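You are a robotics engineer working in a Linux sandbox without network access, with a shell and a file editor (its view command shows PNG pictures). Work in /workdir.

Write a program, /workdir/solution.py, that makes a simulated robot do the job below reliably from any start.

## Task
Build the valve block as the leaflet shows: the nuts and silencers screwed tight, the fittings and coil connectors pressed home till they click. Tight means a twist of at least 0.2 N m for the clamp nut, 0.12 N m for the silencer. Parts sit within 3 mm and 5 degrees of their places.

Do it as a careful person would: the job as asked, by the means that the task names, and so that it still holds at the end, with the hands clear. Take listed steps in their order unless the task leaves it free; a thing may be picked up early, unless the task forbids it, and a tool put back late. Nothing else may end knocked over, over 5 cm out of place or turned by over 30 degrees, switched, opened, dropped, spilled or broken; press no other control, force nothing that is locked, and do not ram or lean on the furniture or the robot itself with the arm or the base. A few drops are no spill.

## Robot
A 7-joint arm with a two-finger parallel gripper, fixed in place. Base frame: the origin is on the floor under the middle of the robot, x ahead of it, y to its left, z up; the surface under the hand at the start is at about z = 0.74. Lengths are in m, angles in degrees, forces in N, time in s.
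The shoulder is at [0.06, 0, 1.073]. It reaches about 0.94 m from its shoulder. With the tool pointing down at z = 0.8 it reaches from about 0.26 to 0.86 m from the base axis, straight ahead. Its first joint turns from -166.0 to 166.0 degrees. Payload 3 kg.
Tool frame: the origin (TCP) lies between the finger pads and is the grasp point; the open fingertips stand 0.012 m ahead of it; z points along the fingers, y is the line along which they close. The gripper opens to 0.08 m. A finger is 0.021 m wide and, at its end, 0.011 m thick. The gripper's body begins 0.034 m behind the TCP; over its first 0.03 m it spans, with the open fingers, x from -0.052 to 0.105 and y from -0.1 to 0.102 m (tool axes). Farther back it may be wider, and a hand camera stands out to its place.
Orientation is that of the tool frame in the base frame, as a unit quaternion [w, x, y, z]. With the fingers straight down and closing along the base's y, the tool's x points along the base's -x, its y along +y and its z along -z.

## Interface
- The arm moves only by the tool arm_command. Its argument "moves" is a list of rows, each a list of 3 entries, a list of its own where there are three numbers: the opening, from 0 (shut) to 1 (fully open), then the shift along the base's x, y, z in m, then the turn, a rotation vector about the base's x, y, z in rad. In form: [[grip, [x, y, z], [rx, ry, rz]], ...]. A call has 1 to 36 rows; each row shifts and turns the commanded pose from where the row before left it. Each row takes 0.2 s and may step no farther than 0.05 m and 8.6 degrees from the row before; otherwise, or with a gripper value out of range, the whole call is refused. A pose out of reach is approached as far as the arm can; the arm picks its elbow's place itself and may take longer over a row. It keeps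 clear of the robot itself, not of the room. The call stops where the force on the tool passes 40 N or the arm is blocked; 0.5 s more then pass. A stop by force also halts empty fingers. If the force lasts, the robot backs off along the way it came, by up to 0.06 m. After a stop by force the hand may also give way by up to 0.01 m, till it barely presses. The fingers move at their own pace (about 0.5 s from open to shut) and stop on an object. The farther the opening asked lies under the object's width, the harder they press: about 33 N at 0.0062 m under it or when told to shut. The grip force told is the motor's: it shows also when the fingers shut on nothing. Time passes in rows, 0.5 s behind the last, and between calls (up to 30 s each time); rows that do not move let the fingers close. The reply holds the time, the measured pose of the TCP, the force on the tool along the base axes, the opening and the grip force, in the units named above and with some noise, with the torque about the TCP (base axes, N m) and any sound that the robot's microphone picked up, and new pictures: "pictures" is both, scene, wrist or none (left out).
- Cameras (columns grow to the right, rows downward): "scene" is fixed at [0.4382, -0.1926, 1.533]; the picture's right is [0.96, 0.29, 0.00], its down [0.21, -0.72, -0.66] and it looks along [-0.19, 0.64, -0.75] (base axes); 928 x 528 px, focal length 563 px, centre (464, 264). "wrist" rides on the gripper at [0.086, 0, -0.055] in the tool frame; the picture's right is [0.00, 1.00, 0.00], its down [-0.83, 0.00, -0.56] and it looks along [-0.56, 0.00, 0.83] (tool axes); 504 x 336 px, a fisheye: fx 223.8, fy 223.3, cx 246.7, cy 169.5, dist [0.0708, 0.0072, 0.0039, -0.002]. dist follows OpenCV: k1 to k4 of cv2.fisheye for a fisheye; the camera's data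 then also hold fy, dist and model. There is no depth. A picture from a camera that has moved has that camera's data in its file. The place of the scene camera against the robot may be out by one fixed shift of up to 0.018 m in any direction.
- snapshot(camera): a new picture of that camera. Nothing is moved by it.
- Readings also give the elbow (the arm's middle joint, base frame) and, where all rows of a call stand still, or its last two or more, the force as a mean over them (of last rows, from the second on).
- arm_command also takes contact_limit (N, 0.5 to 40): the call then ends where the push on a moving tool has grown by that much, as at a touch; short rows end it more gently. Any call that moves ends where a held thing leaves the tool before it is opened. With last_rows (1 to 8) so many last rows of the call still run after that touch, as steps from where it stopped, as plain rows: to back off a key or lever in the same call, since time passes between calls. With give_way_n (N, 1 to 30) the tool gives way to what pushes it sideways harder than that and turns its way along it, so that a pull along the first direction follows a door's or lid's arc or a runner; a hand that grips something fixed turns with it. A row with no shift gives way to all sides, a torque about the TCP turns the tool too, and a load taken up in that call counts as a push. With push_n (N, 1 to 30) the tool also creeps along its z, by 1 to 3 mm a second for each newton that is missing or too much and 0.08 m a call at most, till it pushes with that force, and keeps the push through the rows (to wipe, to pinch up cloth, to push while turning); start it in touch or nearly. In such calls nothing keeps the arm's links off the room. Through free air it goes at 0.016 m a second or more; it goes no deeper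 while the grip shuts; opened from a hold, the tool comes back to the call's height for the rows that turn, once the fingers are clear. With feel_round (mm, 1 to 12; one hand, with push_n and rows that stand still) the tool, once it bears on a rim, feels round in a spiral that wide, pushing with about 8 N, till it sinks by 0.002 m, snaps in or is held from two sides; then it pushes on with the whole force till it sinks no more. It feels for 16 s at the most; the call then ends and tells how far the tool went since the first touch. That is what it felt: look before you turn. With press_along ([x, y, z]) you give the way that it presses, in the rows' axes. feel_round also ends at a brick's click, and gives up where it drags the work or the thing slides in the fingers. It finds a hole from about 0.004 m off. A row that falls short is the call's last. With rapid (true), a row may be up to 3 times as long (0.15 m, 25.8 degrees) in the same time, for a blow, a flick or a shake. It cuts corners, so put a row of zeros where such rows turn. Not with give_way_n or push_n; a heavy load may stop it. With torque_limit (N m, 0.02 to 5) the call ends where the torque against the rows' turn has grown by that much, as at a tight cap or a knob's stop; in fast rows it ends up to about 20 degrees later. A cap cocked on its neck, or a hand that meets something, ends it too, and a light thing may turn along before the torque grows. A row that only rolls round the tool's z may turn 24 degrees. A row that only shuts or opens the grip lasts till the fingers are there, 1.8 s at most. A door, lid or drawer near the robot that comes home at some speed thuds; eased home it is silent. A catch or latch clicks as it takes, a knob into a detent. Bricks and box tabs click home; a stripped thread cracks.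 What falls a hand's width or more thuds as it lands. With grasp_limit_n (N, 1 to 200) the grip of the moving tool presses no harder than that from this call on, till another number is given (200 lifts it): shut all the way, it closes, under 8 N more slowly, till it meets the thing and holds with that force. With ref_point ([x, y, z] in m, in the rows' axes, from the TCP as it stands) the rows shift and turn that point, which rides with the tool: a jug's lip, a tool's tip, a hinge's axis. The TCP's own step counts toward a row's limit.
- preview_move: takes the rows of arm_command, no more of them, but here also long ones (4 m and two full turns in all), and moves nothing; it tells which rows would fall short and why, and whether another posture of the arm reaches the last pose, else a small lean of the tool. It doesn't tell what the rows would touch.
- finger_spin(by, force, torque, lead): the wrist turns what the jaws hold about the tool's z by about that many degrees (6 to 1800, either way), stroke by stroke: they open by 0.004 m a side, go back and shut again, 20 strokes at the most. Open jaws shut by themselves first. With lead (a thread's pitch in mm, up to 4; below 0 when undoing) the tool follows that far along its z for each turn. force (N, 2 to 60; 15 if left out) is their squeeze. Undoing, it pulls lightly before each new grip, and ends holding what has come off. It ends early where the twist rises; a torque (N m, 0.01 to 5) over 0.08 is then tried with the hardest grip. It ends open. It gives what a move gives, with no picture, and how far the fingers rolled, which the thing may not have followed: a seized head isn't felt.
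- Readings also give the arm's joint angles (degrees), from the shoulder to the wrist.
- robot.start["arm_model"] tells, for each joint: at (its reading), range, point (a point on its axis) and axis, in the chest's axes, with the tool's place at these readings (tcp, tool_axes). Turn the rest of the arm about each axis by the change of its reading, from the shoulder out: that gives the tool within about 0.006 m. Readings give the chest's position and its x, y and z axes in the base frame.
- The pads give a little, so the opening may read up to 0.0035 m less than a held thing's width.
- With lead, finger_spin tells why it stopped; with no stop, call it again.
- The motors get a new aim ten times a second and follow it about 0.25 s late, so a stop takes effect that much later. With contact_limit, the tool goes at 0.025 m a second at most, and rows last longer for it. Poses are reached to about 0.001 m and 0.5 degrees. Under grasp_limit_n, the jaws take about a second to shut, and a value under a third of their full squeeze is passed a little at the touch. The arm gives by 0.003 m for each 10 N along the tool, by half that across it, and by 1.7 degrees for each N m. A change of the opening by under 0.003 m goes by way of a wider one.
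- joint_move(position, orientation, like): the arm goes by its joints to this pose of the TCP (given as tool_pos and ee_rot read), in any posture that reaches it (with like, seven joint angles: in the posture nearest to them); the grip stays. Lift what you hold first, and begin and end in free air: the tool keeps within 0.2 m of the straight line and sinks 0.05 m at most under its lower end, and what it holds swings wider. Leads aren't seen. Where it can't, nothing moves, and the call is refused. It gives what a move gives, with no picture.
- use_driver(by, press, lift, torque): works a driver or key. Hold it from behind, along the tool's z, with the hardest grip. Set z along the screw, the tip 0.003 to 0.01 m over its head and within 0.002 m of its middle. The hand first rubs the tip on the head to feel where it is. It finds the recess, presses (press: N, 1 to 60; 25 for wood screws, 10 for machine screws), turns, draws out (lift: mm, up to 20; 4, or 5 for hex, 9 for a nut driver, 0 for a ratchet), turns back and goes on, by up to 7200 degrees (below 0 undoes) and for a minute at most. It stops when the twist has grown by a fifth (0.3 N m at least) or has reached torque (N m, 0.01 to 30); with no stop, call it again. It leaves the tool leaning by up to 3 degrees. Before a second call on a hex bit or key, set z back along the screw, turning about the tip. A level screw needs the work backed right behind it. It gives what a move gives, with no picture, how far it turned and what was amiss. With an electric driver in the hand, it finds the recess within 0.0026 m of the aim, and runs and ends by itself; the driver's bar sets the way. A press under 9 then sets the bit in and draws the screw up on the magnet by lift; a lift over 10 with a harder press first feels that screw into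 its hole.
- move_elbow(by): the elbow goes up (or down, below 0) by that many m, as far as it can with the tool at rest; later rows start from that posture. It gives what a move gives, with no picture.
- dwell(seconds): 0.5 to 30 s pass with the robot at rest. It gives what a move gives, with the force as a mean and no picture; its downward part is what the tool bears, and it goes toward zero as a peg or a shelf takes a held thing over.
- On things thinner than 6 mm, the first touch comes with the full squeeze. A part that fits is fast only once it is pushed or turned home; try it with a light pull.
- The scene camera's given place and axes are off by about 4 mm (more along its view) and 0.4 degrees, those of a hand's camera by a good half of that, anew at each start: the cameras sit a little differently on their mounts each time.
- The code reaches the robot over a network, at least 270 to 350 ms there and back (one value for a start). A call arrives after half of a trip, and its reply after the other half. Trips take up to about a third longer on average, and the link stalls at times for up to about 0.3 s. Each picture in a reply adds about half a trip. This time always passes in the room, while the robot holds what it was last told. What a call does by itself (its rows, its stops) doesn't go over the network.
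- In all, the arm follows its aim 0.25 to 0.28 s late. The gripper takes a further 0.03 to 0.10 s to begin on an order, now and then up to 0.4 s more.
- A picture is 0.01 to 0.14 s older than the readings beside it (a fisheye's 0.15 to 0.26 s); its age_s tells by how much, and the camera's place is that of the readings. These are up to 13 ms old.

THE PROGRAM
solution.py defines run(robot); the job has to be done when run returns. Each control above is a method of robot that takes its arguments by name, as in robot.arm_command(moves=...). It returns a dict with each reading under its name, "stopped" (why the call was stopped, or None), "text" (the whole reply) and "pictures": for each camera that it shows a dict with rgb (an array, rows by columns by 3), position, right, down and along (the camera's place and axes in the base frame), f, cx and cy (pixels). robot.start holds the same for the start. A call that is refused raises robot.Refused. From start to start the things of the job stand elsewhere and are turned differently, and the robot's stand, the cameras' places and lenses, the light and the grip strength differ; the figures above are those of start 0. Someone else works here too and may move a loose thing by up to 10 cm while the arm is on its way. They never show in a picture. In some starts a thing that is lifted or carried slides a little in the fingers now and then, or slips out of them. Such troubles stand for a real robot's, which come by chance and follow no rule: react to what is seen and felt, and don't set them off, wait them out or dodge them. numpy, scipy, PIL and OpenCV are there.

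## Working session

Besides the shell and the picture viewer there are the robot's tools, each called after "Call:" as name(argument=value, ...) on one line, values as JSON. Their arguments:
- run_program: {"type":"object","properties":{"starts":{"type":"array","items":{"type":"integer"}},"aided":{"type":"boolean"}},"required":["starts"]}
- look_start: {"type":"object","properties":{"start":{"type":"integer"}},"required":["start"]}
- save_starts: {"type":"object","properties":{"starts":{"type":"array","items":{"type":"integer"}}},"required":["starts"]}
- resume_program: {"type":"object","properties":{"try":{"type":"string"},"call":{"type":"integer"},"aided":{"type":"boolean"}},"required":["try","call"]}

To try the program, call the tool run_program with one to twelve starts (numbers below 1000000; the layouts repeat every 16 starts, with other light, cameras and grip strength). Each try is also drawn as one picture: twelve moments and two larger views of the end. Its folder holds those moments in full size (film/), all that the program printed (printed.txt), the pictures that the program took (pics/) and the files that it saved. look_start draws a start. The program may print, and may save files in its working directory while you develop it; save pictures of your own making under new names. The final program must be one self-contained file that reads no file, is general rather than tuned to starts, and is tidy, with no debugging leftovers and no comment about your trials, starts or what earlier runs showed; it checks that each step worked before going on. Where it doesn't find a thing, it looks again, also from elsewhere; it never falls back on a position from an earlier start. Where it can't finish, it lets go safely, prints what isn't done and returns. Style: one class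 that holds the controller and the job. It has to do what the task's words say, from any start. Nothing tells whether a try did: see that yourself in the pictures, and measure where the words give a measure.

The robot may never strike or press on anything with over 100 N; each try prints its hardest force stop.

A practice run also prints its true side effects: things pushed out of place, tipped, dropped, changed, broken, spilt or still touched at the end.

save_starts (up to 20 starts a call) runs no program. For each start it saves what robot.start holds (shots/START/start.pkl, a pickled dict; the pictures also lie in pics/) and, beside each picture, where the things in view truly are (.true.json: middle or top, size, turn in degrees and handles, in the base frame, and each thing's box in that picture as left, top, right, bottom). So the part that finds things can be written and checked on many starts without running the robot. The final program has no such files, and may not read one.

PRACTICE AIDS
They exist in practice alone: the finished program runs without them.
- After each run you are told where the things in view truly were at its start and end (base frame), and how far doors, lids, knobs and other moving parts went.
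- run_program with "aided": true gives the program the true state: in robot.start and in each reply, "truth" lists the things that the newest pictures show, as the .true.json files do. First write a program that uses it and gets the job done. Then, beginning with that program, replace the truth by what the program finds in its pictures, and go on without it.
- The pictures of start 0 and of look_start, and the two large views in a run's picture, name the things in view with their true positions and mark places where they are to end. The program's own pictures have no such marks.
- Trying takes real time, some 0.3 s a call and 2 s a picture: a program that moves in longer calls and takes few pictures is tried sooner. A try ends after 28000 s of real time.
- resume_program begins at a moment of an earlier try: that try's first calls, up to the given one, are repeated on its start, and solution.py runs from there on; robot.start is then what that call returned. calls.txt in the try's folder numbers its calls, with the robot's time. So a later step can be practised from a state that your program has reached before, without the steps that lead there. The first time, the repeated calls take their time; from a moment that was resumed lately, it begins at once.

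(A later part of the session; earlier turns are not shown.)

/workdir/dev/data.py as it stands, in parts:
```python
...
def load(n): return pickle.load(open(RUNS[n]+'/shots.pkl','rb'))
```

```bash
cd /workdir; cat dev/e4.py dev/e3.py dev/t4.py dev/t5.py dev/layouts.py; ls runs pics shots | head -100
```

```text
TAB={0: (265.0, 357.0, -45.0), 1: (336.0, 357.0, -45.0), 2: (336.0, 286.0, -45.0), 3: (371.0, 392.0, -45.0), 4: (336.1, 356.6, -45.0), 5: (336.0, 428.0, -45.0), 6: (590.0, 165.0, -90.0), 7: (265.0, 428.0, -45.0), 8: (301.0, 392.0, -45.0), 9: (340.0, 265.0, -90.0), 10: (407.0, 428.0, -45.0), 11: (371.0, 463.0, -45.0), 12: (265.0, 428.0, -45.0), 13: (265.0, 499.0, -45.0), 14: (371.1, 392.6, -45.0), 15: (407.1, 356.6, -45.0)}
def run(robot):
    b=Core(robot); n=int(os.getcwd().split('start')[-1]); mx,my,myaw=TAB[n%16]; rng=np.random.default_rng(n)
    M=shift(mx,my,740)@turn(Z,myaw); sh=apply(inv(M),np.array([60.,0,740]))
    def az(x,y): return np.degrees(np.arctan2(y-sh[1],x-sh[0]))
    allt={}
    def view(tag,x,y,z,yaw,tilt=0):
        g=M@down(x,y,z,yaw,tilt)
        if not b.posture(g)[1][0]: print('skip',tag); return
        try: r=b.swing(g)
        except robot.Refused as e: print('refused',tag,e); return
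        p=b.snap(tag); p['M']=M; return p
    for c in ('scene','wrist'):
        pic=dict(robot.start['pictures'][c]); pic.update(tag='start',cam=c,tool=b.tool,M=M,truth=robot.start['truth'],width=0.08); b.shots.append(pic)
    g=b.aim.copy(); g[:3,3]=apply(M,np.array([0,60,310.])); b.glide(g); print(b.now['joint angles']); b.snap('mid')
    def survey(t):
        view(t+'1',0,0,215,90); view(t+'2',-170,0,215,90); view(t+'4',-150,130,215,115); view(t+'5',200,130,215,70); view(t+'3',170,0,215,90)
    survey('A'); a=az(0,0)
    view('C0',0,0,170,a); view('C1',0,30,120,a); view('C2',30,0,120,a-85); view('C3',-30,0,120,a+85); view('C4',0,60,130,a,-25); view('C5',0,-30,130,a,25)
    b.up(955); b.snap('scene','scene')
    T=[]
    for s in b.shots:
        for t in s['truth']:
            c=apply(inv(M),np.array(t['centre'])*1000)
            if t['name'] not in('valve manifold','leaflet','parts holder','wooden rest') and not any(np.linalg.norm(c-u[1])<8 for u in T): T.append((t,c))
    near=[(t,c) for t,c in T if c[0]>-230 and 300<np.linalg.norm(c[:2]-sh[:2])<760 and c[1]<235]
    for i in rng.permutation(len(near))[:5]:
        t,c=near[i]; a=az(*c[:2])+rng.uniform(-30,30); view('H '+t['name'],c[0],c[1],130,a)
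    b.up(900); k=0
    for i in rng.permutation(len(near)):
        t,c=near[i]
        if k==4 or t['tilt']>10 or c[1]<-60 or c[1]>200 or c[0]>280: continue
        h={'silencer':27,'push-in fitting':26,'clamp nut':15,'clamp bar':25}.get(t['name'],21)
        if t['name']=='clamp bar': continue
        yaws=[t['yaw']-myaw+90*j for j in range(4)] if t['name'] in('solenoid valve','blanking block','coil connector') else [0,45,90,135,180]
        def free(yaw):
            loc=[(apply(turn(Z,-yaw),u-c),s) for s,u in T if s is not t]
            if any(abs(l[0])<40 and abs(l[1])<75 for l,s in loc): return False
            ends=[c+apply(turn(Z,yaw),np.array(e)) for e in ([0,110,0],[0,-110,0],[-110,0,0],[0,55,0],[0,-55,0])]
            return all(e[1]<270 and e[0]>-350 and not(abs(e[0])<150 and abs(e[1])<65) for e in ends) and abs((yaw-az(*c[:2])+180)%360-180)<100
        yaws=[y for y in yaws if free(y)]
        if not yaws: continue
        k+=1; yaw=yaws[0]; long=t['size'][1]>0.05 and round((yaw-t['yaw']+myaw)/90)%2==0
        b.opening=75 if long else 45
        if view('H '+t['name'],c[0],c[1],130,yaw) is None: continue
        b.up(740+h+30); r=b.up(740+h,speed=25,contact_limit=4)
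        if not r['stopped']:
            b.grip(0); b.up(740+h+30); b.snap('held '+t['name']); b.up(740+h+rng.uniform(55,90)); b.glide(b.aim@turn(Y,rng.uniform(0,30))@turn(X,rng.uniform(-15,15))); print('drop',t['name'],t['centre'],b.tool[2,3]); b.grip(80)
        b.up(900)
    b.opening=80; b.up(955); survey('B'); b.snap('scene','scene')
    b.save()
def run(robot):
    b=B(robot); cp=b.p; cR=b.R
    def mv(d,w=(0,0,0),n=1,hold=0,tag='',**k):
        nonlocal cp,cR
        d=np.array(d,float); w=np.radians(w)
        r=b.call('arm_command',moves=[[1,list(d/n),list(w/n)]]*n+[[1,[0,0,0],[0,0,0]]]*hold,**k)
        cp=cp+d; cR=Rot.from_rotvec(w).as_matrix()@cR
        print(tag,d*1000,np.degrees(w),n,hold,'err',((b.p-cp)*1000).round(1),np.degrees(Rot.from_matrix(b.R@cR.T).as_rotvec()).round(2),'q3',b.last['joint angles'][2],'t',b.last['t'])
    mv([0,0,0])
    mv(np.array([0.42,0.33,0.95])-cp,(0,0,45),10); mv([0,0,0]); mv([0,0,0],n=5); mv([0,0,0],n=15)
    for d,w in (([-.1,.1,0],-60),([.25,-.05,0],80),([-.15,-.05,0],70),([0,0,0],-160)):
        mv(d,(0,0,w),20); mv([0,0,0],n=5)
        mv([0,0,-.05],n=2); mv([0,0,0],n=5); mv([0,0,-.02],n=4);mv([0,0,-.01],n=4,contact_limit=5)
        for e in (.001,.001,-.001,-.001,-.001,.001): mv([e,0,0],hold=1)
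        mv([0,0,.08],n=2)
from t3 import *
import copy
W=pickle.load(open('worlds.pkl','rb'))
def obs(shape,P,v,span=1.5):
    L=inv(v.pose)@P; pts=apply(L,shape.edges.points)
    ok=(length(pts)<v.depth.ravel()[nearest_pixels(v,pts)]+2)&edges_in_sight(shape.solids,shape.edges,inv(L)[:3,3])
    if not ok.any(): return None
    px=project(v,pts[ok]); n=unit(project(v,apply(L,(shape.edges.points+shape.edges.ways)[ok]))-px)[:,::-1]*[-1,1]
    o,c=find_edges(v,px,n,span); return ok,px+o[:,None]*n,n,c*shape.edges.size[ok]
def irls(J,r,w,prior):
    d=np.zeros(J.shape[1])
    for _ in range(10):
        t=w/(1+((r+J@d)/0.35)**2); H=J.T@(J*t[:,None])+np.diag(prior); d=-np.linalg.solve(H,J.T@(t*r))
    return d,H,r+J@d
if __name__=='__main__':
  MAN=mkshape(manifold_solids(),4)
  for n in range(16):
    S=load(n); M,mount=CAL[n]; V=[prep(s,mount) for s in S if s['tag'][0] in 'AC' and not (n==1 and s['tag']=='A1')]
    O=[obs(MAN,M,v) for v in V]
    def res(x):
        r=[]
        for v,o in zip(V,O):
            u=copy.copy(v); u.focal=v.focal*(1+x[10]/100); u.centre=v.centre+x[11:13]; u.lens=v.lens+np.array([0,0,0,x[13]/100,0])
            r.append(((project(u,apply(inv(v.pose@motion(x[4:10]))@M@motion([x[0],x[1],x[2],0,0,x[3]]),MAN.edges.points[o[0]]))-o[1])*o[2]).sum(1))
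        return np.concatenate(r)
    r=res(np.zeros(14)); J=np.array([(res(e*.05)-r)/.05 for e in np.eye(14)]).T; w=np.concatenate([o[3] for o in O])
    d,H,r2=irls(J,r,w,np.full(14,.01)); d0,_,r1=irls(J[:,:10],r,w,np.full(10,.01))
    print(n,'z',(M[2,3]+d0[2]).round(2),(M[2,3]+d[2]).round(2),'intr',d[10:].round(2),(np.sqrt(np.diag(inv(H)))[10:]*.4).round(2),np.median(abs(r1[w>1])).round(3),np.median(abs(r2[w>1])).round(3))
from t4 import *
def man(p):
    top=p.top
    s=[box('black',p.bl,p.bw,0,p.bh),box('metal',p.L,p.W,p.bh,top),rod('brass',p.rp,top,top+p.hp,18,p.yf,sides=6)]
    s+=[rod('metal',p.rs,top,top+.05,x*p.xs,p.ys) for x in(-1,1)]+[rod('metal',p.rf,top,top+.05,x,p.yf) for x in(-54,-18,54)]
    for x in STATIONS.values(): s+=[rod('black',p.r1,top,top+.05,x,p.y1),rod('brass',p.a1,top,top+p.h1,x,p.y1,top=p.b1),rod('black',p.r2,top,top+.05,x,p.y2),rod('brass',p.a2,top,top+p.h2,x,p.y2,top=p.b2)]
    for x in(-1,1): s+=[rod('metal',p.rh,top,p.hh,x*p.xt,p.yt,sides=6),rod('metal',p.rt,p.hh,p.ht,x*p.xt,p.yt)]
    return s
D={'manifold':(man,dict(top=31.2,bl=296,bw=114,bh=7.5,L=276,W=100,rp=6.6,hp=.7,yf=-34,rs=5,xs=121.3,ys=-29.4,rf=5.2,r1=6.1,y1=2,a1=4.5,h1=7,b1=3,r2=4.75,y2=30,a2=3.2,h2=6,b2=2,rh=6.5,hh=57.6,xt=96,yt=10,rt=3,ht=80)),
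'valve':(lambda p:[box('red',p.w,p.l,0,p.h),box('black',p.cw,p.cl,p.h,p.ch,y=p.cy),box('white',p.pw,p.pl,p.ch,p.ph,y=p.py),rod('brass',p.r,p.h,p.h+.1,y=p.ry,sides=12)],dict(w=22,l=56,h=26,cw=21,cl=21,ch=40,cy=17.4,pw=10,pl=10,ph=47,py=17.4,r=2.6,ry=-22)),
'blanking block':(lambda p:[box('metal',p.w,p.l,0,p.h)],dict(w=22,l=56,h=26)),
'nut':(lambda p:[rod('orange',p.r,0,p.h,top=p.t),rod('brass',p.b,p.h,p.h+.1),rod('black',p.k,-.1,p.h+.2)],dict(r=13.7,t=13.7,h=16,b=5.4,k=3.4)),
'silencer':(lambda p:[rod('brass',3.5,0,p.h0),rod('black',p.r,p.h0,p.h1,top=p.rt),rod('bronze',p.b,p.h1,p.h2,top=p.t)],dict(h0=7,r=12.1,rt=12.1,h1=24,b=9.8,t=8.3,h2=47)),
'fitting':(lambda p:[rod('metal',p.s,0,p.h0),rod('metal',p.r,p.h0,p.h1),rod('cyan',p.c,p.h1,p.h2),rod('black',p.k,p.h2,p.h2+.1)],dict(s=3.3,h0=10,r=6.9,h1=29,c=7,h2=32,k=3)),
'connector':(lambda p:[box('grey',p.w,p.l,0,p.h),rod('orange',p.r,p.h,p.t)],dict(w=22,l=22,h=21.5,r=5.6,t=27)),
'clamp bar':(lambda p:[box('black',p.l,p.w,0,p.h),rod('black',p.r,-.1,p.h+.1,x=-p.x),rod('black',p.r,-.1,p.h+.1,x=p.x)],dict(l=216,w=16,h=10,r=3.6,x=96)),
'rest':(lambda p:[box('wood',p.w,p.l,0,p.h,x=-p.x),box('wood',p.w,p.l,0,p.h,x=p.x),box('wood',2*p.x-p.w,p.s,0,p.t)],dict(w=10,l=44,h=12,x=70,s=11,t=4)),
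'holder':(lambda p:[box('slate',p.w,p.l,0,p.h)],dict(w=92,l=136,h=17))}
VV={}
for n in range(16):
    S=load(n); k=min([i for i,s in enumerate(S) if s['tag'].startswith('held')]+[len(S)-7]); VV[n]=[]
    for s in S[3:k]:
        if s['cam']=='wrist' and not (n==1 and s['tag']=='A1') and s['tag']!='A1':
            v=prep(s,CAL[n][1]); v.image=v.image.astype(np.uint8); v.expected=None; v.depth=v.depth.clip(0,2000).astype(np.float16); VV[n].append(v)
for name,(mk,p0) in D.items():
    p=dict(p0); keys=list(p); inst=[[n,P] for n in range(16) for k,P in W[n] if name==k or (name=='valve' and 'valve' in k)]
    for it in range(3):
        sol=mk(Record(**p)); sh=mkshape(sol,4 if name=='manifold' else 2); C=np.concatenate([b.corners for b in sol])
        E=np.concatenate([b.edges for b in sol]); off=np.cumsum([0]+[len(b.corners) for b in sol])
        idx=np.concatenate([length(b.edges[:,:,None]-b.corners).argmin(-1)+o for b,o in zip(sol,off)])
        cnt=np.ceil(length(E[:,1]-E[:,0])/(4 if name=='manifold' else 2)).astype(int); I=np.repeat(idx,cnt,0); t=np.concatenate([(np.arange(c)+.5)/c for c in cnt])[:,None]
        PP=[]
        for k in [None]+keys:
            q=dict(p); 
            if k: q[k]+=.02
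            c=np.concatenate([b.corners for b in mk(Record(**q))]); PP.append(c[I[:,0]]*(1-t)+c[I[:,1]]*t)
        free=[0,1,5] if name!='clamp bar' else range(6)
        PP=np.array(PP+[apply(motion(np.eye(6)[j]*.02),PP[0]) for j in free]); K=len(keys); Hs=np.eye(K)*1.0; g=np.zeros(K); rs=[]
        for item in inst:
            n,P=item; J=[];r=[];w=[]
            for v in VV[n]:
                if length(v.pose[:3,3]-P[:3,3])>(300 if name in('manifold','clamp bar','holder','rest') else 260): continue
                u=copy.copy(v); u.image=v.image.astype(np.float32); o=obs(sh,P,u,1.5)
                if o is None: continue
                e=((project(v,apply(inv(v.pose)@P,PP[:,o[0]]))-o[1])*o[2]).sum(-1); r.append(e[0]); J.append((e[1:]-e[0]).T/.02); w.append(o[3])
            if len(r)<2: continue
            J,r,w=map(np.concatenate,(J,r,w)); d,_,r2=irls(J[:,K:],r,w,np.full(len(free),.1)); x=np.zeros(6); x[list(free)]=d; item[1]=P@motion(x)
            tw=w/(1+(r2/.5)**2); H=J.T@(J*tw[:,None])+np.eye(J.shape[1])*1e-3; Hs+=H[:K,:K]-H[:K,K:]@np.linalg.solve(H[K:,K:],H[K:,:K]); g+=J[:,:K].T@(tw*r2); rs.append(abs(r2[w>.7]))
        d=-np.linalg.solve(Hs,g)*1.4
        for k,e in zip(keys,d): p[k]+=e
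    print(name,np.median(np.concatenate(rs)).round(3),' '.join(f'{k}={p[k]:.2f}' for k in keys),flush=True)
import json,glob,numpy as np,cv2,pickle
def Rz(a):
    a=np.radians(a); return np.array([[np.cos(a),-np.sin(a)],[np.sin(a),np.cos(a)]])
L={}
for i in range(16):
    T=[]
    for f in glob.glob(f'shots/{i}/pics/*.true.json')+glob.glob(f'shots/{i+16}/pics/*.true.json'):
        for t in json.load(open(f))['things']:
            if not any(u['name']==t['name'] and np.linalg.norm(np.subtract(u['centre'],t['centre']))<0.01 for u in T): T.append(t)
    m=[t for t in T if 'manifold' in t['name']]
    if m: M=np.array(m[0]['centre'][:2]); yaw=m[0]['yaw']
    else:
        h=[t for t in T if 'holder' in t['name']][0]; yaw=h['yaw']; M=np.array(h['centre'][:2])-Rz(yaw)@[0.245,0.025]
    L[i]=dict(M=M,yaw=yaw,T=T)
pickle.dump(L,open('dev/layouts.pkl','wb'))
col={'solenoid valve':(0,0,255),'blanking block':(150,150,150),'clamp bar':(0,0,0),'clamp nut':(0,140,255),'silencer':(30,80,130),'push-in fitting':(255,100,0),'coil connector':(200,0,200),'valve manifold':(90,90,90),'parts holder':(60,60,60),'wooden rest':(0,200,200)}
ims=[]
for i,l in L.items():
    im=np.full((340,500,3),255,np.uint8); f=lambda p:(np.array(p)*[640,-640]+[250,230]).astype(np.int32)
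    cv2.polylines(im,[f([[-.355,-.117],[.355,-.117],[.355,.4],[-.355,.4]])],True,(200,200,0))
    A=Rz(l['yaw']); sh=A.T@(np.array([0.06,0])-l['M']); cv2.circle(im,tuple(f(sh)),int(.8*640),(0,200,0)); cv2.circle(im,tuple(f(sh)),int(.25*640),(0,200,0))
    cv2.polylines(im,[f([[-.148,-.057],[.148,-.057],[.148,.057],[-.148,.057]])],True,(0,0,0))
    for t in l['T']:
        c=A.T@(np.array(t['centre'][:2])-l['M']); s=np.array(t['size'][:2])/2
        q=np.array([[1,1],[-1,1],[-1,-1],[1,-1]])*s@Rz(t['yaw']-l['yaw']).T+c
        cv2.polylines(im,[f(q)],True,col[t['name']],3 if t['tilt']>20 else 1)
    cv2.putText(im,f"{i} sh {sh.round(2)}",(10,330),0,.5,(0,0,0)); ims.append(im)
cv2.imwrite('pics/s.png',np.vstack([np.hstack(ims[k:k+4]) for k in range(0,16,4)]))
pics:
s.png
s1.png
scenes0.png
scenes1.png
scenes2.png
scenes3.png
wrists.png
z.png
z2.png

runs:
003_start11
004_start0
005_start0
006_start1
008_start17
009_start17
010_start17
011_start15
012_start15
012_start31
012_start47
012_start63
013_start15
013_start31
014_start15
014_start47
014_start63
014_start79
014_start95
015_start15
015_start63
015_start79
015_start95
016_start0
016_start1
016_start2
016_start3
016_start4
016_start5
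016_start6
016_start7
017_start10
017_start12
017_start13
017_start14
017_start27
017_start31
017_start8
017_start9

shots:
0
1
10
11
12
13
14
15
16
17
18
19
2
20
21
22
23
24
25
26
27
28
29
3
30
31
33
34
35
38
4
41
43
49
5
50
51
54
57
59
6
65
67
7
70
73
75
```

View /workdir/start0/pics/000_scene.png

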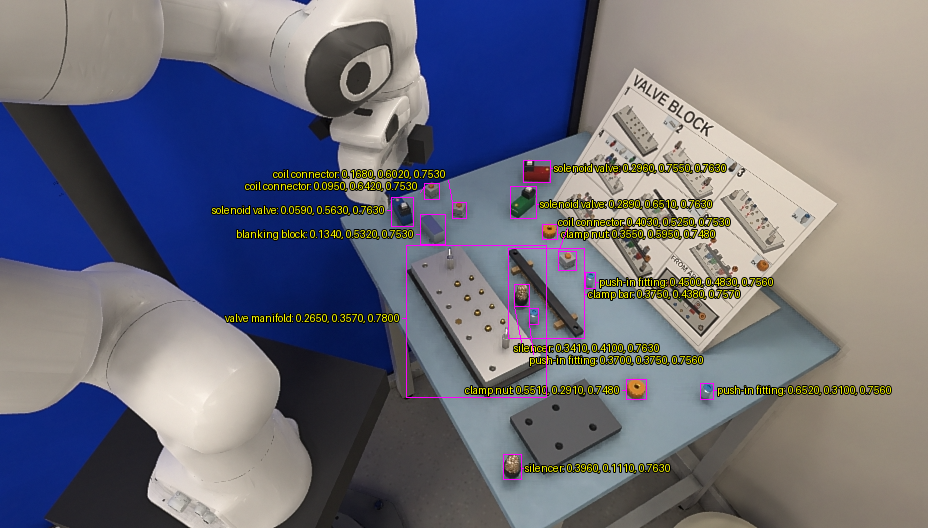

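```bash
cd /workdir; python3 dev/layouts.py; python3 - <<'E'
import pickle,numpy as np
s=pickle.load(open('shots/0/start.pkl','rb'))
np.set_printoptions(precision=3,suppress=True)
print([k for k in s]); 
for k,v in s['arm_model'].items(): print(k,np.array(v) if not isinstance(v,str) else v)
print(s['text'])
print({k:v for k,v in s['pictures']['wrist'].items() if k!='rgb'})
import glob
for i in range(16):
    s=pickle.load(open(f'shots/{i}/start.pkl','rb')); print(i,s['tool_pos'],s['ee_rot'],s['joint angles'],s['elbow'],s['chest position'])
E
```

```text
['stopped', 'text', 't', 'tool_pos', 'ee_rot', 'force', 'torque', 'width', 'grasp_force', 'joint angles', 'elbow', 'chest position', 'chest axes', 'pictures', 'arm_model']
at [ 72.64 -33.02   0.35 154.86   0.25  58.16  72.81]
range [[-164.  164.]
 [ -99.   99.]
 [-164.  164.]
 [   6.  174.]
 [-164.  164.]
 [ -33.  179.]
 [-209.  119.]]
point [[ 0.06   0.     0.   ]
 [ 0.06   0.     0.   ]
 [ 0.009 -0.164  0.265]
 [ 0.029 -0.098  0.31 ]
 [ 0.138  0.255  0.177]
 [ 0.138  0.255  0.177]
 [ 0.164  0.339  0.07 ]]
axis [[ 0.     0.     1.   ]
 [-0.954  0.298  0.   ]
 [-0.163 -0.52   0.839]
 [-0.956  0.293 -0.003]
 [ 0.251  0.812 -0.528]
 [-0.955  0.296  0.   ]
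 [-0.     0.    -1.   ]]
slides [False False False False False False False]
tcp [ 0.164  0.339 -0.03 ]
tool_axes [[-1.  0.  0.]
 [ 0.  1.  0.]
 [-0.  0. -1.]]
t: 0.0
tool_pos: [0.1636, 0.3391, 1.0433]
ee_rot: [0.0, 0.0, 1.0, 0.0]
force: [-0.3, -1.3, -0.1]
torque: [0.0, -0.04, -0.04]
width: 0.08
grasp_force: 0.1
joint angles: [72.6, -33.0, 0.4, 154.9, 0.3, 58.2, 72.8]
elbow: [0.0282, -0.0974, 1.3828]
chest position: [0.0002, -0.0001, 1.073]
chest axes: [[1.0, -0.0002, 0.0], [0.0002, 1.0, 0.0], [0.0, 0.0, 1.0]]
{'position': array([0.078, 0.339, 1.098]), 'right': array([0.001, 1.   , 0.001]), 'down': array([ 0.828, -0.001,  0.561]), 'along': array([ 0.561, -0.   , -0.828]), 'f': 223.8, 'cx': 246.7, 'cy': 169.5, 'fy': 223.3, 'dist': array([ 0.071,  0.007,  0.004, -0.002]), 'model': 'fisheye', 'age_s': 0.197}
0 [0.1636, 0.3391, 1.0433] [0.0, 0.0, 1.0, 0.0] [72.6, -33.0, 0.4, 154.9, 0.3, 58.2, 72.8] [0.0282, -0.0974, 1.3828] [0.0002, -0.0001, 1.073]
1 [-0.0583, 0.3307, 1.0967] [0.0, 0.0, 1.0, 0.0] [10.2, 80.6, 126.5, 143.5, -54.3, 102.6, -199.1] [0.3467, 0.1203, 1.1721] [0.0, -0.0001, 1.073]
2 [0.1899, 0.3905, 1.0907] [0.0, 0.0, 1.0, 0.0] [70.6, -24.7, 1.0, 141.1, 0.5, 63.6, 71.2] [0.0387, -0.051, 1.3946] [-0.0, 0.0001, 1.0731]
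3 [0.0013, 0.4104, 1.0303] [0.0, 0.0, 1.0, 0.0] [59.9, -25.2, 37.1, 145.9, 18.1, 56.0, 84.0] [-0.0214, -0.0403, 1.3853] [-0.0, 0.0001, 1.073]
4 [0.3787, 0.1116, 1.0826] [0.0, 0.0, 1.0, 0.0] [32.5, -39.8, -11.8, 152.9, -8.2, 66.6, 26.7] [-0.0493, -0.0925, 1.3667] [0.0001, 0.0, 1.073]
5 [0.2447, 0.469, 0.9919] [0.0, 0.0, 1.0, 0.0] [68.4, -1.6, 0.1, 133.0, 0.0, 48.6, 68.5] [0.0867, 0.0687, 1.3905] [-0.0001, 0.0002, 1.0731]
6 [0.4369, 0.2107, 1.0228] [0.0, 0.0, 1.0, 0.0] [28.0, -16.5, 1.2, 144.1, 0.4, 52.3, 28.9] [0.0492, -0.0046, 1.3984] [0.0002, -0.0, 1.0729]
7 [0.3235, 0.4163, 1.094] [0.0, 0.0, 1.0, 0.0] [57.6, -10.3, 0.1, 126.9, 0.0, 63.5, 57.7] [0.0735, 0.0217, 1.4001] [-0.0002, 0.0002, 1.073]
8 [0.0094, 0.4963, 0.9955] [0.0, 0.0, 1.0, 0.0] [76.9, -2.9, 18.8, 133.8, 1.2, 48.9, 94.9] [0.0459, 0.0657, 1.3937] [0.0, -0.0001, 1.0729]
9 [0.238, 0.4084, 1.0807] [0.0, 0.0, 1.0, 0.0] [66.3, -18.0, 0.2, 136.6, 0.1, 61.4, 66.4] [0.0501, -0.0178, 1.3959] [0.0, -0.0, 1.0731]
10 [0.3705, 0.4128, 1.0131] [0.0, 0.0, 1.0, 0.0] [51.9, -1.4, 1.1, 129.3, 0.0, 52.1, 53.0] [0.1087, 0.0602, 1.3892] [-0.0, -0.0, 1.0729]
11 [0.1055, 0.4186, 1.0341] [0.0, 0.0, 1.0, 0.0] [75.5, -19.5, 8.1, 145.1, 3.3, 54.3, 81.2] [0.0405, -0.0225, 1.3984] [-0.0, -0.0001, 1.073]
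12 [0.4809, 0.2416, 1.0106] [0.0, 0.0, 1.0, 0.0] [29.8, -6.3, 0.1, 135.4, 0.0, 50.9, 29.9] [0.102, 0.0255, 1.3956] [0.0001, 0.0001, 1.073]
13 [0.3836, 0.4077, 1.0313] [0.0, 0.0, 1.0, 0.0] [51.1, -2.1, 0.4, 127.2, 0.0, 54.9, 51.6] [0.1035, 0.0563, 1.3931] [-0.0, 0.0, 1.073]
14 [0.414, 0.0246, 1.0883] [0.0, 0.0, 1.0, 0.0] [3.6, -35.6, 0.3, 149.9, 0.2, 65.8, 3.8] [-0.0568, -0.0081, 1.3779] [-0.0, 0.0, 1.073]
15 [0.3978, 0.1015, 1.0793] [0.0, 0.0, 1.0, 0.0] [21.3, -35.7, -4.1, 151.2, -2.7, 64.5, 19.1] [-0.0477, -0.0472, 1.3766] [-0.0, -0.0, 1.073]
```

View /workdir/pics/s.png

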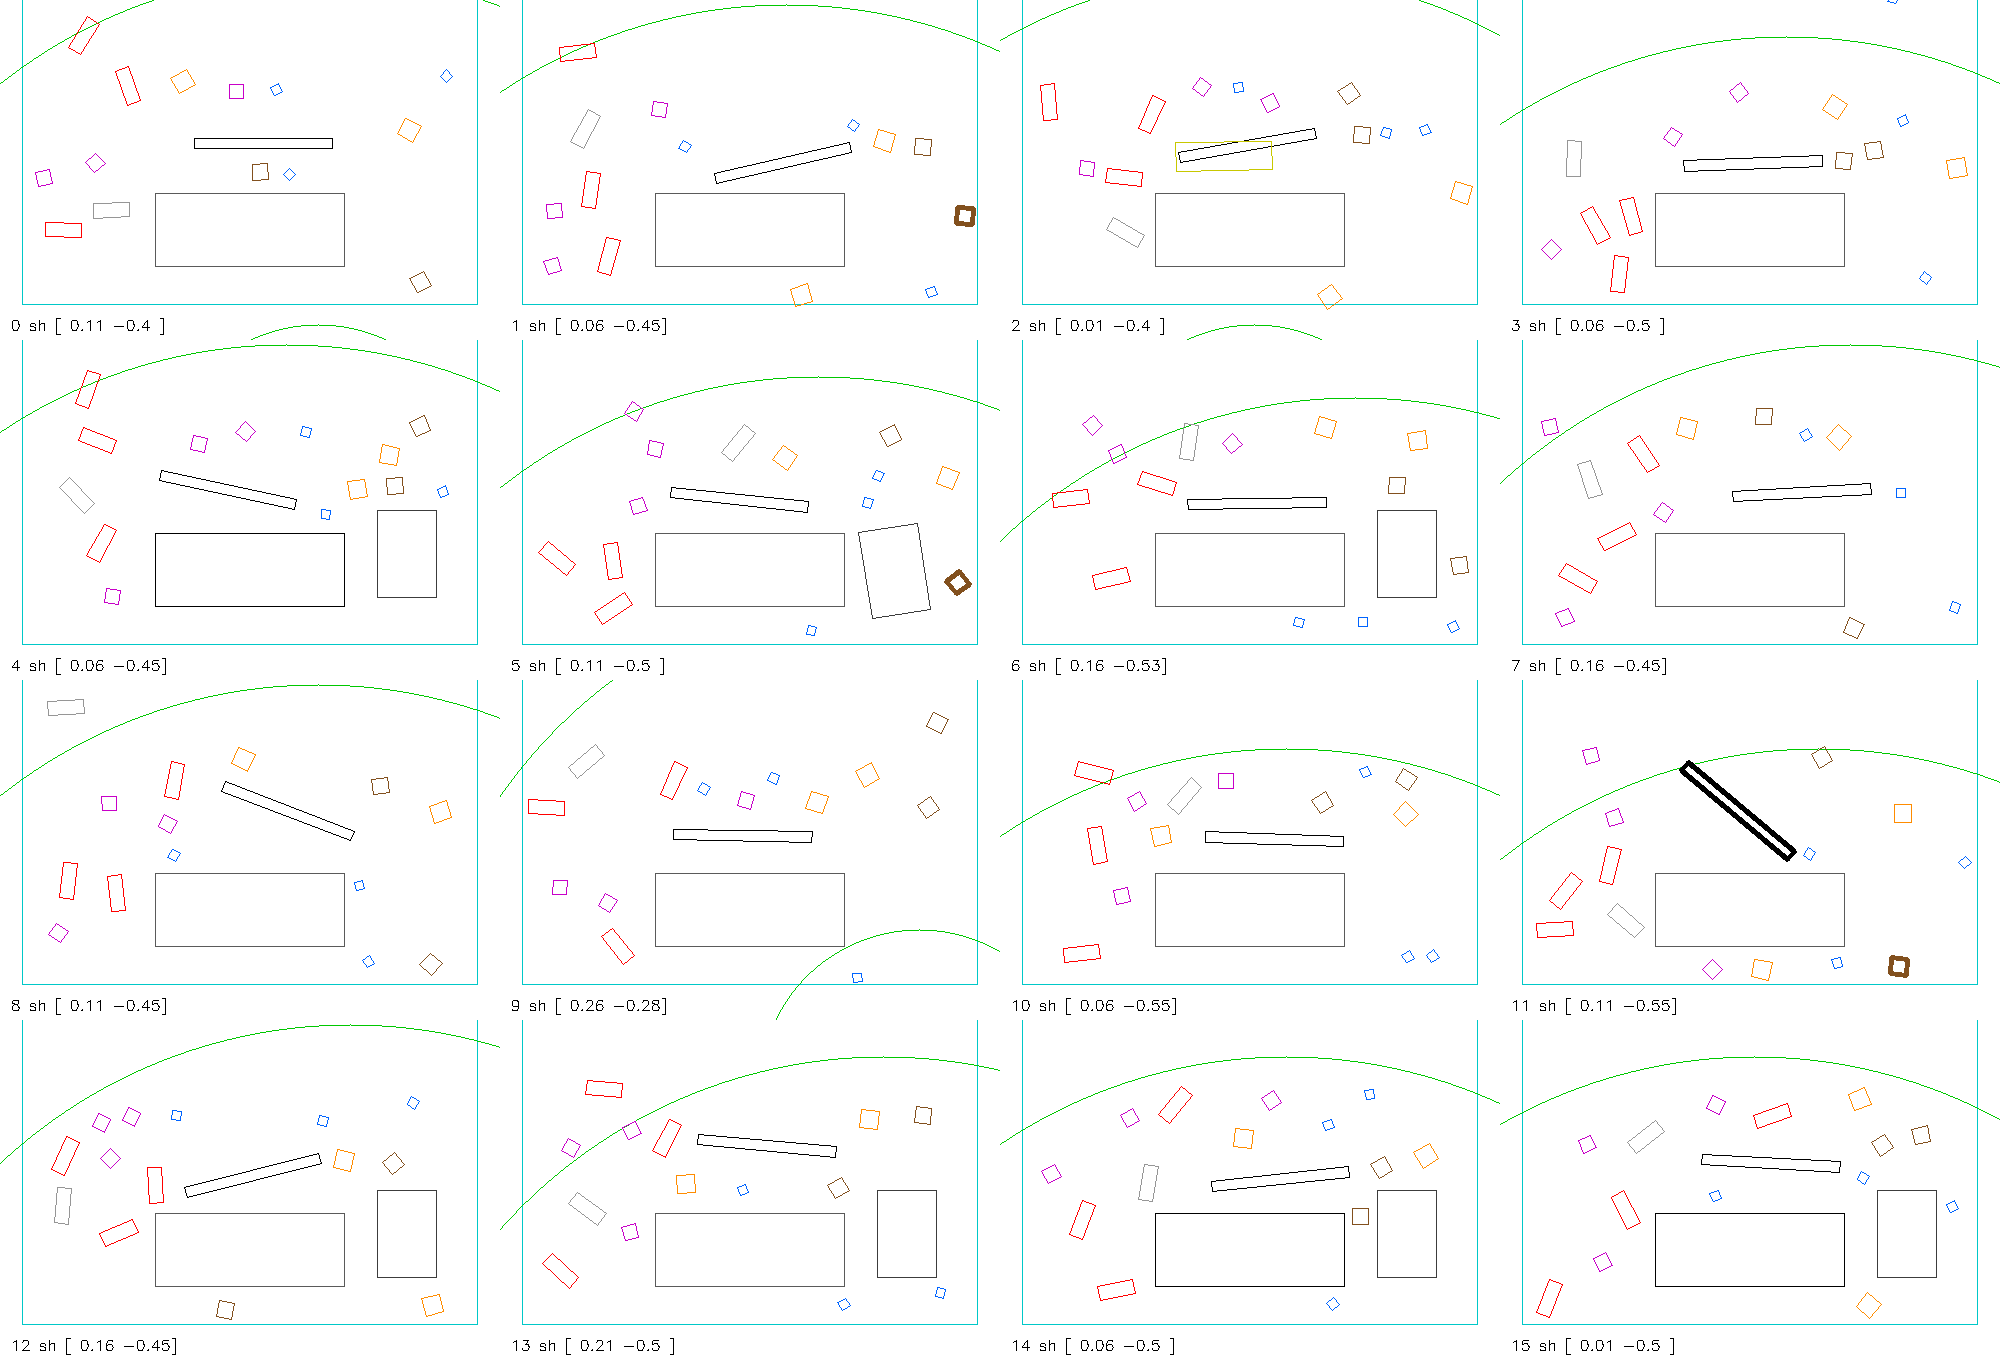

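```bash
cd /workdir; ls runs/015_start15 runs/016_start1; head -c 1500 runs/016_start1/printed.txt; echo; head -c 900 runs/016_start1/calls.txt; echo; cut -c1-150 runs/012_start15/printed.txt | head -14;  echo; grep -v "^   sil\|^   clamp" runs/015_start79/printed.txt | cut -c1-330 | tail -32
```

```text
runs/015_start15:
calls.txt
film
film.png
pics
printed.txt
shots.pkl
solution.py

runs/016_start1:
calls.txt
film
film.png
pics
printed.txt
shots.pkl
solution.py
[3.3, 99.0, 127.2, 143.7, -63.6, 118.4, -209.1]
## joint_move {} t: 5.4 | tool_pos: [0.0205, 0.34, 0.962] | force: [0.1, -0.8, 0.1] | torque: [-0.02, 0.02, 0.0] | width: 0.0801 | grasp_force: 0.2 | the wrist leant on something, up to 43 N | hardest press of base, trunk or arm so far: 42 N | stopped: the arm was blocked (hand on something outside); the commanded pose is now the measured one
drop silencer [0.619, 0.257, 0.763] 836.0999999999999
drop coil connector [0.369, 0.59, 0.753] 841.8
## arm_command {'contact_limit': 4} t: 95.5 | tool_pos: [0.1517, 0.4845, 0.7738] | force: [-0.5, 0.6, 0.1] | torque: [0.0, -0.03, 0.01] | width: 0.0749 | grasp_force: 0.1 | hardest press of base, trunk or arm so far: 42 N | stopped in row 5: TOUCH
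drop clamp nut [0.583, 0.307, 0.748] 844.9

1 1.6 s arm_command
2 1.9 s snapshot
3 5.4 s joint_move
4 5.8 s snapshot
5 12.4 s joint_move
6 12.7 s snapshot
7 14.7 s joint_move
8 15.0 s snapshot
9 17.3 s joint_move
10 17.7 s snapshot
11 19.8 s joint_move
12 20.1 s snapshot
13 22.1 s joint_move
14 22.4 s snapshot
15 24.1 s joint_move
16 24.4 s snapshot
17 27.6 s joint_move
18 27.9 s snapshot
19 33.0 s joint_move
20 33.3 s snapshot
21 36.7 s joint_move
22 37.0 s snapshot
23 39.9 s joint_move
24 40.2 s snapshot
25 41.9 s arm_command
26 42.2 s snapshot
27 44.2 s joint_move
28 44.6 s snapshot
29 47.3 s joint_move
30 47.6 s snapshot
31 50.2 s joint_move
32 50.6 s snapshot
33 53.4 s joint_move
34 53.7 s snapshot
35 56.0 s joint_move
36 56.4 s snapshot
37 57.6 s arm_command
38 60.6 s joint_move
39 61.0 s snapshot
40 62.8 s arm_command
41 65.0 s arm_command
42 66.2 s arm_command
43 67.3 s arm_command
44 67.6 s snapshot
45 69.0 s arm_command

 [0. 0. 0.] [0. 0. 0.] 1 0 err [-0.1  0.1  0. ] [0. 0. 0.] q3 -4.1 t 0.9
 [  22.2  228.5 -129.3] [ 0.  0. 45.] 10 0 err [-2.5  1.4  1.6] [-0.15  0.06 -0.08] q3 5.7 t 4.0
 [0. 0. 0.] [0. 0. 0.] 1 0 err [-2.6  1.3  1.6] [-0.11 -0.04 -0.08] q3 5.7 t 5.0
 [0. 0. 0.] [0. 0. 0.] 5 0 err [-2.7  1.3  1.6] [-0.11 -0.04 -0.08] q3 5.7 t 6.9
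 [0. 0. 0.] [0. 0. 0.] 15 0 err [-2.6  1.3  1.6] [-0.11 -0.04 -0.08] q3 5.7 t 10.7
 [-100.  100.    0.] [  0.   0. -60.] 20 0 err [-0.7  1.1 -0.1] [-0.01 -0.11 -0.06] q3 14.0 t 15.5
 [0. 0. 0.] [0. 0. 0.] 5 0 err [-0.6  1.  -0.1] [ 0.    0.   -0.06] q3 14.0 t 17.4
 [  0.   0. -50.] [0. 0. 0.] 2 0 err [-1.2 -0.5  1.8] [-0.01 -0.11 -0.06] q3 13.8 t 18.6
 [0. 0. 0.] [0. 0. 0.] 5 0 err [-1.  -0.8  1.3] [-0.01 -0.11 -0.06] q3 13.7 t 20.4
 [  0.   0. -20.] [0. 0. 0.] 4 0 err [-1.2  1.7  0.7] [-0.01 -0.11 -0.06] q3 13.4 t 22.1
 [  0.   0. -10.] [0. 0. 0.] 4 0 err [0.1 1.7 0. ] [ 0.    0.   -0.06] q3 13.1 t 23.7
 [1. 0. 0.] [0. 0. 0.] 1 1 err [-0.9  1.7  0.2] [-0.01 -0.11 -0.06] q3 13.1 t 24.9
 [1. 0. 0.] [0. 0. 0.] 1 1 err [-0.7  2.1  1.2] [ 0.    0.   -0.06] q3 13.1 t 26.2
 [-1.  0.  0.] [0. 0. 0.] 1 1 err [-0.8  1.6  0.3] [-0.01 -0.11 -0.06] q3 13.1 t 27.4

    silencer []
   roll -100 yaw 45.4 q7 -17.3 z 793.0 err [0.3 0.5 0. ] F [0.1, 0.2, 0.3] T [0.0, -0.01, -0.01] w 0.0319 t 88.0  
   roll 100 yaw -55.0 q7 72.8 z 781.1 err [0.2 1.  0. ] F [-0.6, 0.4, -0.4] T [-0.04, 0.01, -0.01] w 0.0002 t 91.9  
    silencer []
   roll -100 yaw 45.4 q7 -17.3 z 793.3 err [ 0.2 -0.1  0.3] F [0.4, -0.6, 0.2] T [0.03, -0.01, -0.01] w 0.0319 t 96.5  
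   roll 100 yaw -55.1 q7 72.9 z 781.8 err [0.4 1.2 0. ] F [-0.5, 0.9, 0.2] T [-0.06, -0.02, 0.01] w 0.0 t 100.3  
    silencer []
   roll -100 yaw 45.6 q7 -17.0 z 793.5 err [-0.3  0.9  0.5] F [-0.4, 0.8, -0.6] T [-0.04, 0.01, -0.03] w 0.0322 t 104.8  
   roll 100 yaw -54.9 q7 72.6 z 781.3 err [ 0.6 -0.2  0. ] F [-0.1, -1.0, 0.4] T [0.02, 0.0, -0.03] w 0.0003 t 108.7  
    silencer [([0.733, 0.266, 0.752], 8.0, 100)]
   roll -100 yaw 45.7 q7 -17.3 z 794.1 err [0.6 0.3 1.1] F [0.8, 0.7, -0.5] T [0.0, -0.02, 0.0] w 0.032 t 113.3  
   roll 100 yaw -55.0 q7 72.7 z 782.2 err [ 0.4 -0.4 -0. ] F [0.3, -0.3, 0.1] T [0.03, 0.02, 0.06] w 0.0 t 117.1  
    silencer [([0.733, 0.266, 0.752], 8.0, 100)]
   roll -100 yaw 45.6 q7 -16.9 z 792.6 err [ 0.1 -0.2 -0.4] F [-0.2, 0.6, -0.7] T [0.04, -0.05, -0.03] w 0.032 t 121.7  
   roll 100 yaw -55.1 q7 73.0 z 781.0 err [ 0.6 -0.3 -0. ] F [-0.7, -1.2, -0.1] T [-0.01, 0.03, -0.02] w 0.0002 t 125.5  
    silencer [([0.733, 0.266, 0.752], 8.0, 100)]
   roll -100 yaw 45.9 q7 -17.1 z 793.2 err [-0.   0.2  0.2] F [0.2, -0.2, -0.2] T [-0.02, -0.05, 0.01] w 0.032 t 130.1  
   roll 100 yaw -55.0 q7 73.0 z 781.6 err [ 0.3 -0.1  0. ] F [-0.2, 0.0, -0.4] T [-0.01, -0.01, 0.01] w 0.0 t 134.0  
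    silencer [([0.733, 0.266, 0.752], 8.0, 100)]
   roll -100 yaw 45.6 q7 -17.0 z 794.2 err [0.3 0.6 1.2] F [0.3, 0.6, 0.1] T [-0.01, -0.05, -0.02] w 0.0319 t 138.7  
   roll 100 yaw -55.0 q7 73.3 z 782.2 err [0.1 0.8 0. ] F [1.0, 0.6, 1.1] T [0.0, 0.0, 0.02] w 0.0 t 142.6  
    silencer []
   roll -100 yaw 45.6 q7 -16.7 z 792.6 err [-0.1  0.9 -0.4] F [-0.3, -0.1, -0.4] T [-0.03, -0.01, 0.04] w 0.032 t 147.2  
   roll 100 yaw -54.8 q7 73.0 z 781.4 err [0.1 0.2 0. ] F [-0.3, -0.3, -0.2] T [0.02, 0.0, 0.05] w 0.0 t 151.0  
    silencer []
   roll -100 yaw 45.6 q7 -16.6 z 793.6 err [0.6 0.4 0.6] F [-1.2, 0.0, 0.3] T [-0.01, 0.04, -0.02] w 0.0318 t 155.7  
   roll 100 yaw -55.0 q7 73.4 z 782.1 err [0.7 0.2 0. ] F [-0.3, -0.7, 0.3] T [-0.02, -0.03, 0.01] w 0.0002 t 159.6  
    silencer []
   roll -100 yaw 45.8 q7 -16.5 z 792.9 err [-0.2  0.9 -0.1] F [-1.2, -0.9, -0.3] T [0.0, -0.02, -0.03] w 0.032 t 164.2  
   roll 100 yaw -55.2 q7 73.5 z 781.8 err [-0.3  0.1 -0. ] F [-0.4, -0.8, -0.3] T [0.02, 0.03, 0.02] w 0.0 t 168.1  
    silencer []
   roll -100 yaw 45.6 q7 -16.9 z 792.5 err [-0.1  0.  -0.5] F [-0.1, 0.0, 0.0] T [0.05, 0.01, -0.01] w 0.032 t 172.7  
```

```bash
cd /workdir; grep "roll" runs/015_start15/printed.txt | cut -c1-260 | tail -16; grep -h "held thing" runs/*/printed.txt | cut -c1-500 | head -4; grep -h "snap" runs/015*/printed.txt | cut -c1-500 | head -3; sed -n 20,60p runs/017_start9/calls.txt | cut -c1-120
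```

```text
   roll 100 yaw 28.2 q7 7.0 z 794.9 err [-0.8  0.3  0. ] F [-8.4, -2.2, 1.4] T [-0.09, 0.06, -0.03] w 0.0233 t 98.7  
   roll -100 yaw 128.5 q7 -78.4 z 794.9 err [ 2.  -0.5 -0.6] F [-0.2, -0.5, -0.1] T [0.03, 0.0, -0.01] w 0.0323 t 104.3  
   roll 100 yaw 28.4 q7 6.8 z 794.8 err [-0.9  0.3  0. ] F [-8.4, -1.4, 2.3] T [0.01, 0.07, -0.01] w 0.0232 t 108.2  
   roll -100 yaw 128.5 q7 -79.1 z 795.4 err [2.  0.  0.2] F [0.3, -0.2, -0.3] T [0.01, -0.05, -0.04] w 0.0324 t 113.2  
   roll 100 yaw 61.6 q7 -20.8 z 794.8 err [0.1 0.5 0. ] F [0.0, 1.7, -0.2] T [-0.01, 0.04, 0.06] w 0.0236 t 116.8 stopped in row 8: the torque grew by the amount asked; the commanded pose is now the measured one 
   roll 2 yaw 59.7 q7 -19.3 z 794.8 err [0.1 0.4 0. ] F [3.3, 3.4, 0.1] T [0.04, -0.02, 0.05] w 0.0236 t 118.3  
   roll 2 yaw 58.2 q7 -18.0 z 794.8 err [0.1 0.4 0. ] F [0.9, 2.6, 1.2] T [0.02, 0.01, 0.08] w 0.0236 t 119.3  
   roll 2 yaw 56.1 q7 -16.3 z 794.8 err [0.1 0.4 0. ] F [0.1, 3.4, 0.1] T [0.0, 0.03, 0.12] w 0.0236 t 120.3  
   roll 2 yaw 53.7 q7 -13.9 z 794.8 err [-0.1  0.4  0. ] F [0.5, 2.5, 0.2] T [0.1, 0.05, 0.11] w 0.0236 t 121.4  
   roll 2 yaw 51.8 q7 -12.4 z 794.8 err [-0.1  0.4  0. ] F [0.3, 3.0, -0.4] T [0.0, 0.0, 0.21] w 0.0236 t 122.4  
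   roll 2 yaw 50.1 q7 -10.8 z 794.8 err [-0.1  0.4  0. ] F [0.5, -0.1, 0.9] T [0.01, -0.02, 0.15] w 0.0236 t 123.5  
   roll 2 yaw 48.2 q7 -9.3 z 794.8 err [-0.2  0.3  0. ] F [-2.1, 2.3, 0.0] T [-0.02, 0.04, 0.2] w 0.0236 t 124.5  
   roll 2 yaw 46.3 q7 -7.7 z 794.8 err [-0.3  0.3  0. ] F [-0.2, 2.7, 0.4] T [0.01, -0.04, 0.18] w 0.0236 t 125.5  
   roll 8 yaw 37.9 q7 -0.7 z 795.0 err [-0.5  0.2  0.2] F [0.2, 1.7, -0.3] T [0.01, -0.02, 0.19] w 0.0236 t 127.2  
   roll 8 yaw 30.3 q7 5.9 z 795.0 err [-0.7  0.3  0.2] F [-3.8, 2.2, 3.3] T [0.01, -0.05, 0.25] w 0.0236 t 128.5  
   roll 8 yaw 21.7 q7 13.3 z 794.9 err [-0.8  0.5  0.1] F [-2.6, 2.6, 0.8] T [-0.03, -0.02, 0.15] w 0.0235 t 129.8  
## arm_command {} t: 14.6 | tool_pos: [0.3146, 0.5381, 0.8822] | force: [-0.3, 0.4, -0.3] | torque: [0.01, -0.04, -0.02] | width: 0.0001 | grasp_force: 19.2 | stopped in row 4: the held thing left the tool; the commanded pose is now the measured one
## arm_command {} t: 13.5 | tool_pos: [0.7233, 0.2938, 0.8811] | force: [-0.6, -0.3, -0.7] | torque: [0.03, -0.04, -0.01] | width: 0.0003 | grasp_force: 27.0 | stopped in row 1: the held thing left the tool; the commanded pose is now the measured one
## arm_command {'contact_limit': 4} t: 51.4 | tool_pos: [0.3927, 0.4182, 0.8303] | force: [-0.5, 0.1, -0.6] | torque: [0.01, 0.03, -0.01] | width: 0.0213 | grasp_force: 37.7 | heard: snap | stopped in row 6: TOUCH
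## arm_command {'contact_limit': 4} t: 51.8 | tool_pos: [0.392, 0.4187, 0.8306] | force: [-0.4, -1.0, 0.4] | torque: [0.0, 0.03, -0.03] | width: 0.0217 | grasp_force: 22.9 | heard: snap | stopped in row 6: TOUCH
20 27.9 s snapshot
21 31.3 s joint_move
22 31.6 s snapshot
23 34.5 s joint_move
24 34.9 s snapshot
25 36.5 s arm_command
26 36.9 s snapshot
27 39.0 s joint_move
28 39.3 s snapshot
29 41.1 s joint_move
30 41.4 s snapshot
31 43.9 s joint_move
32 44.2 s snapshot
33 47.3 s joint_move
34 47.7 s snapshot
35 50.5 s joint_move
36 50.8 s snapshot
37 52.8 s arm_command
38 54.6 s joint_move
39 54.9 s snapshot
40 56.5 s arm_command
41 58.6 s arm_command
42 60.4 s arm_command
43 61.4 s arm_command
44 61.7 s snapshot
45 63.1 s arm_command
46 64.6 s arm_command
47 66.0 s arm_command
48 67.5 s arm_command
49 71.2 s joint_move
50 71.5 s snapshot
51 73.1 s arm_command
52 75.2 s arm_command
53 76.4 s arm_command
54 77.4 s arm_command
55 77.8 s snapshot
56 79.2 s arm_command
57 80.5 s arm_command
58 81.9 s arm_command
59 83.2 s arm_command
60 86.3 s joint_move
```

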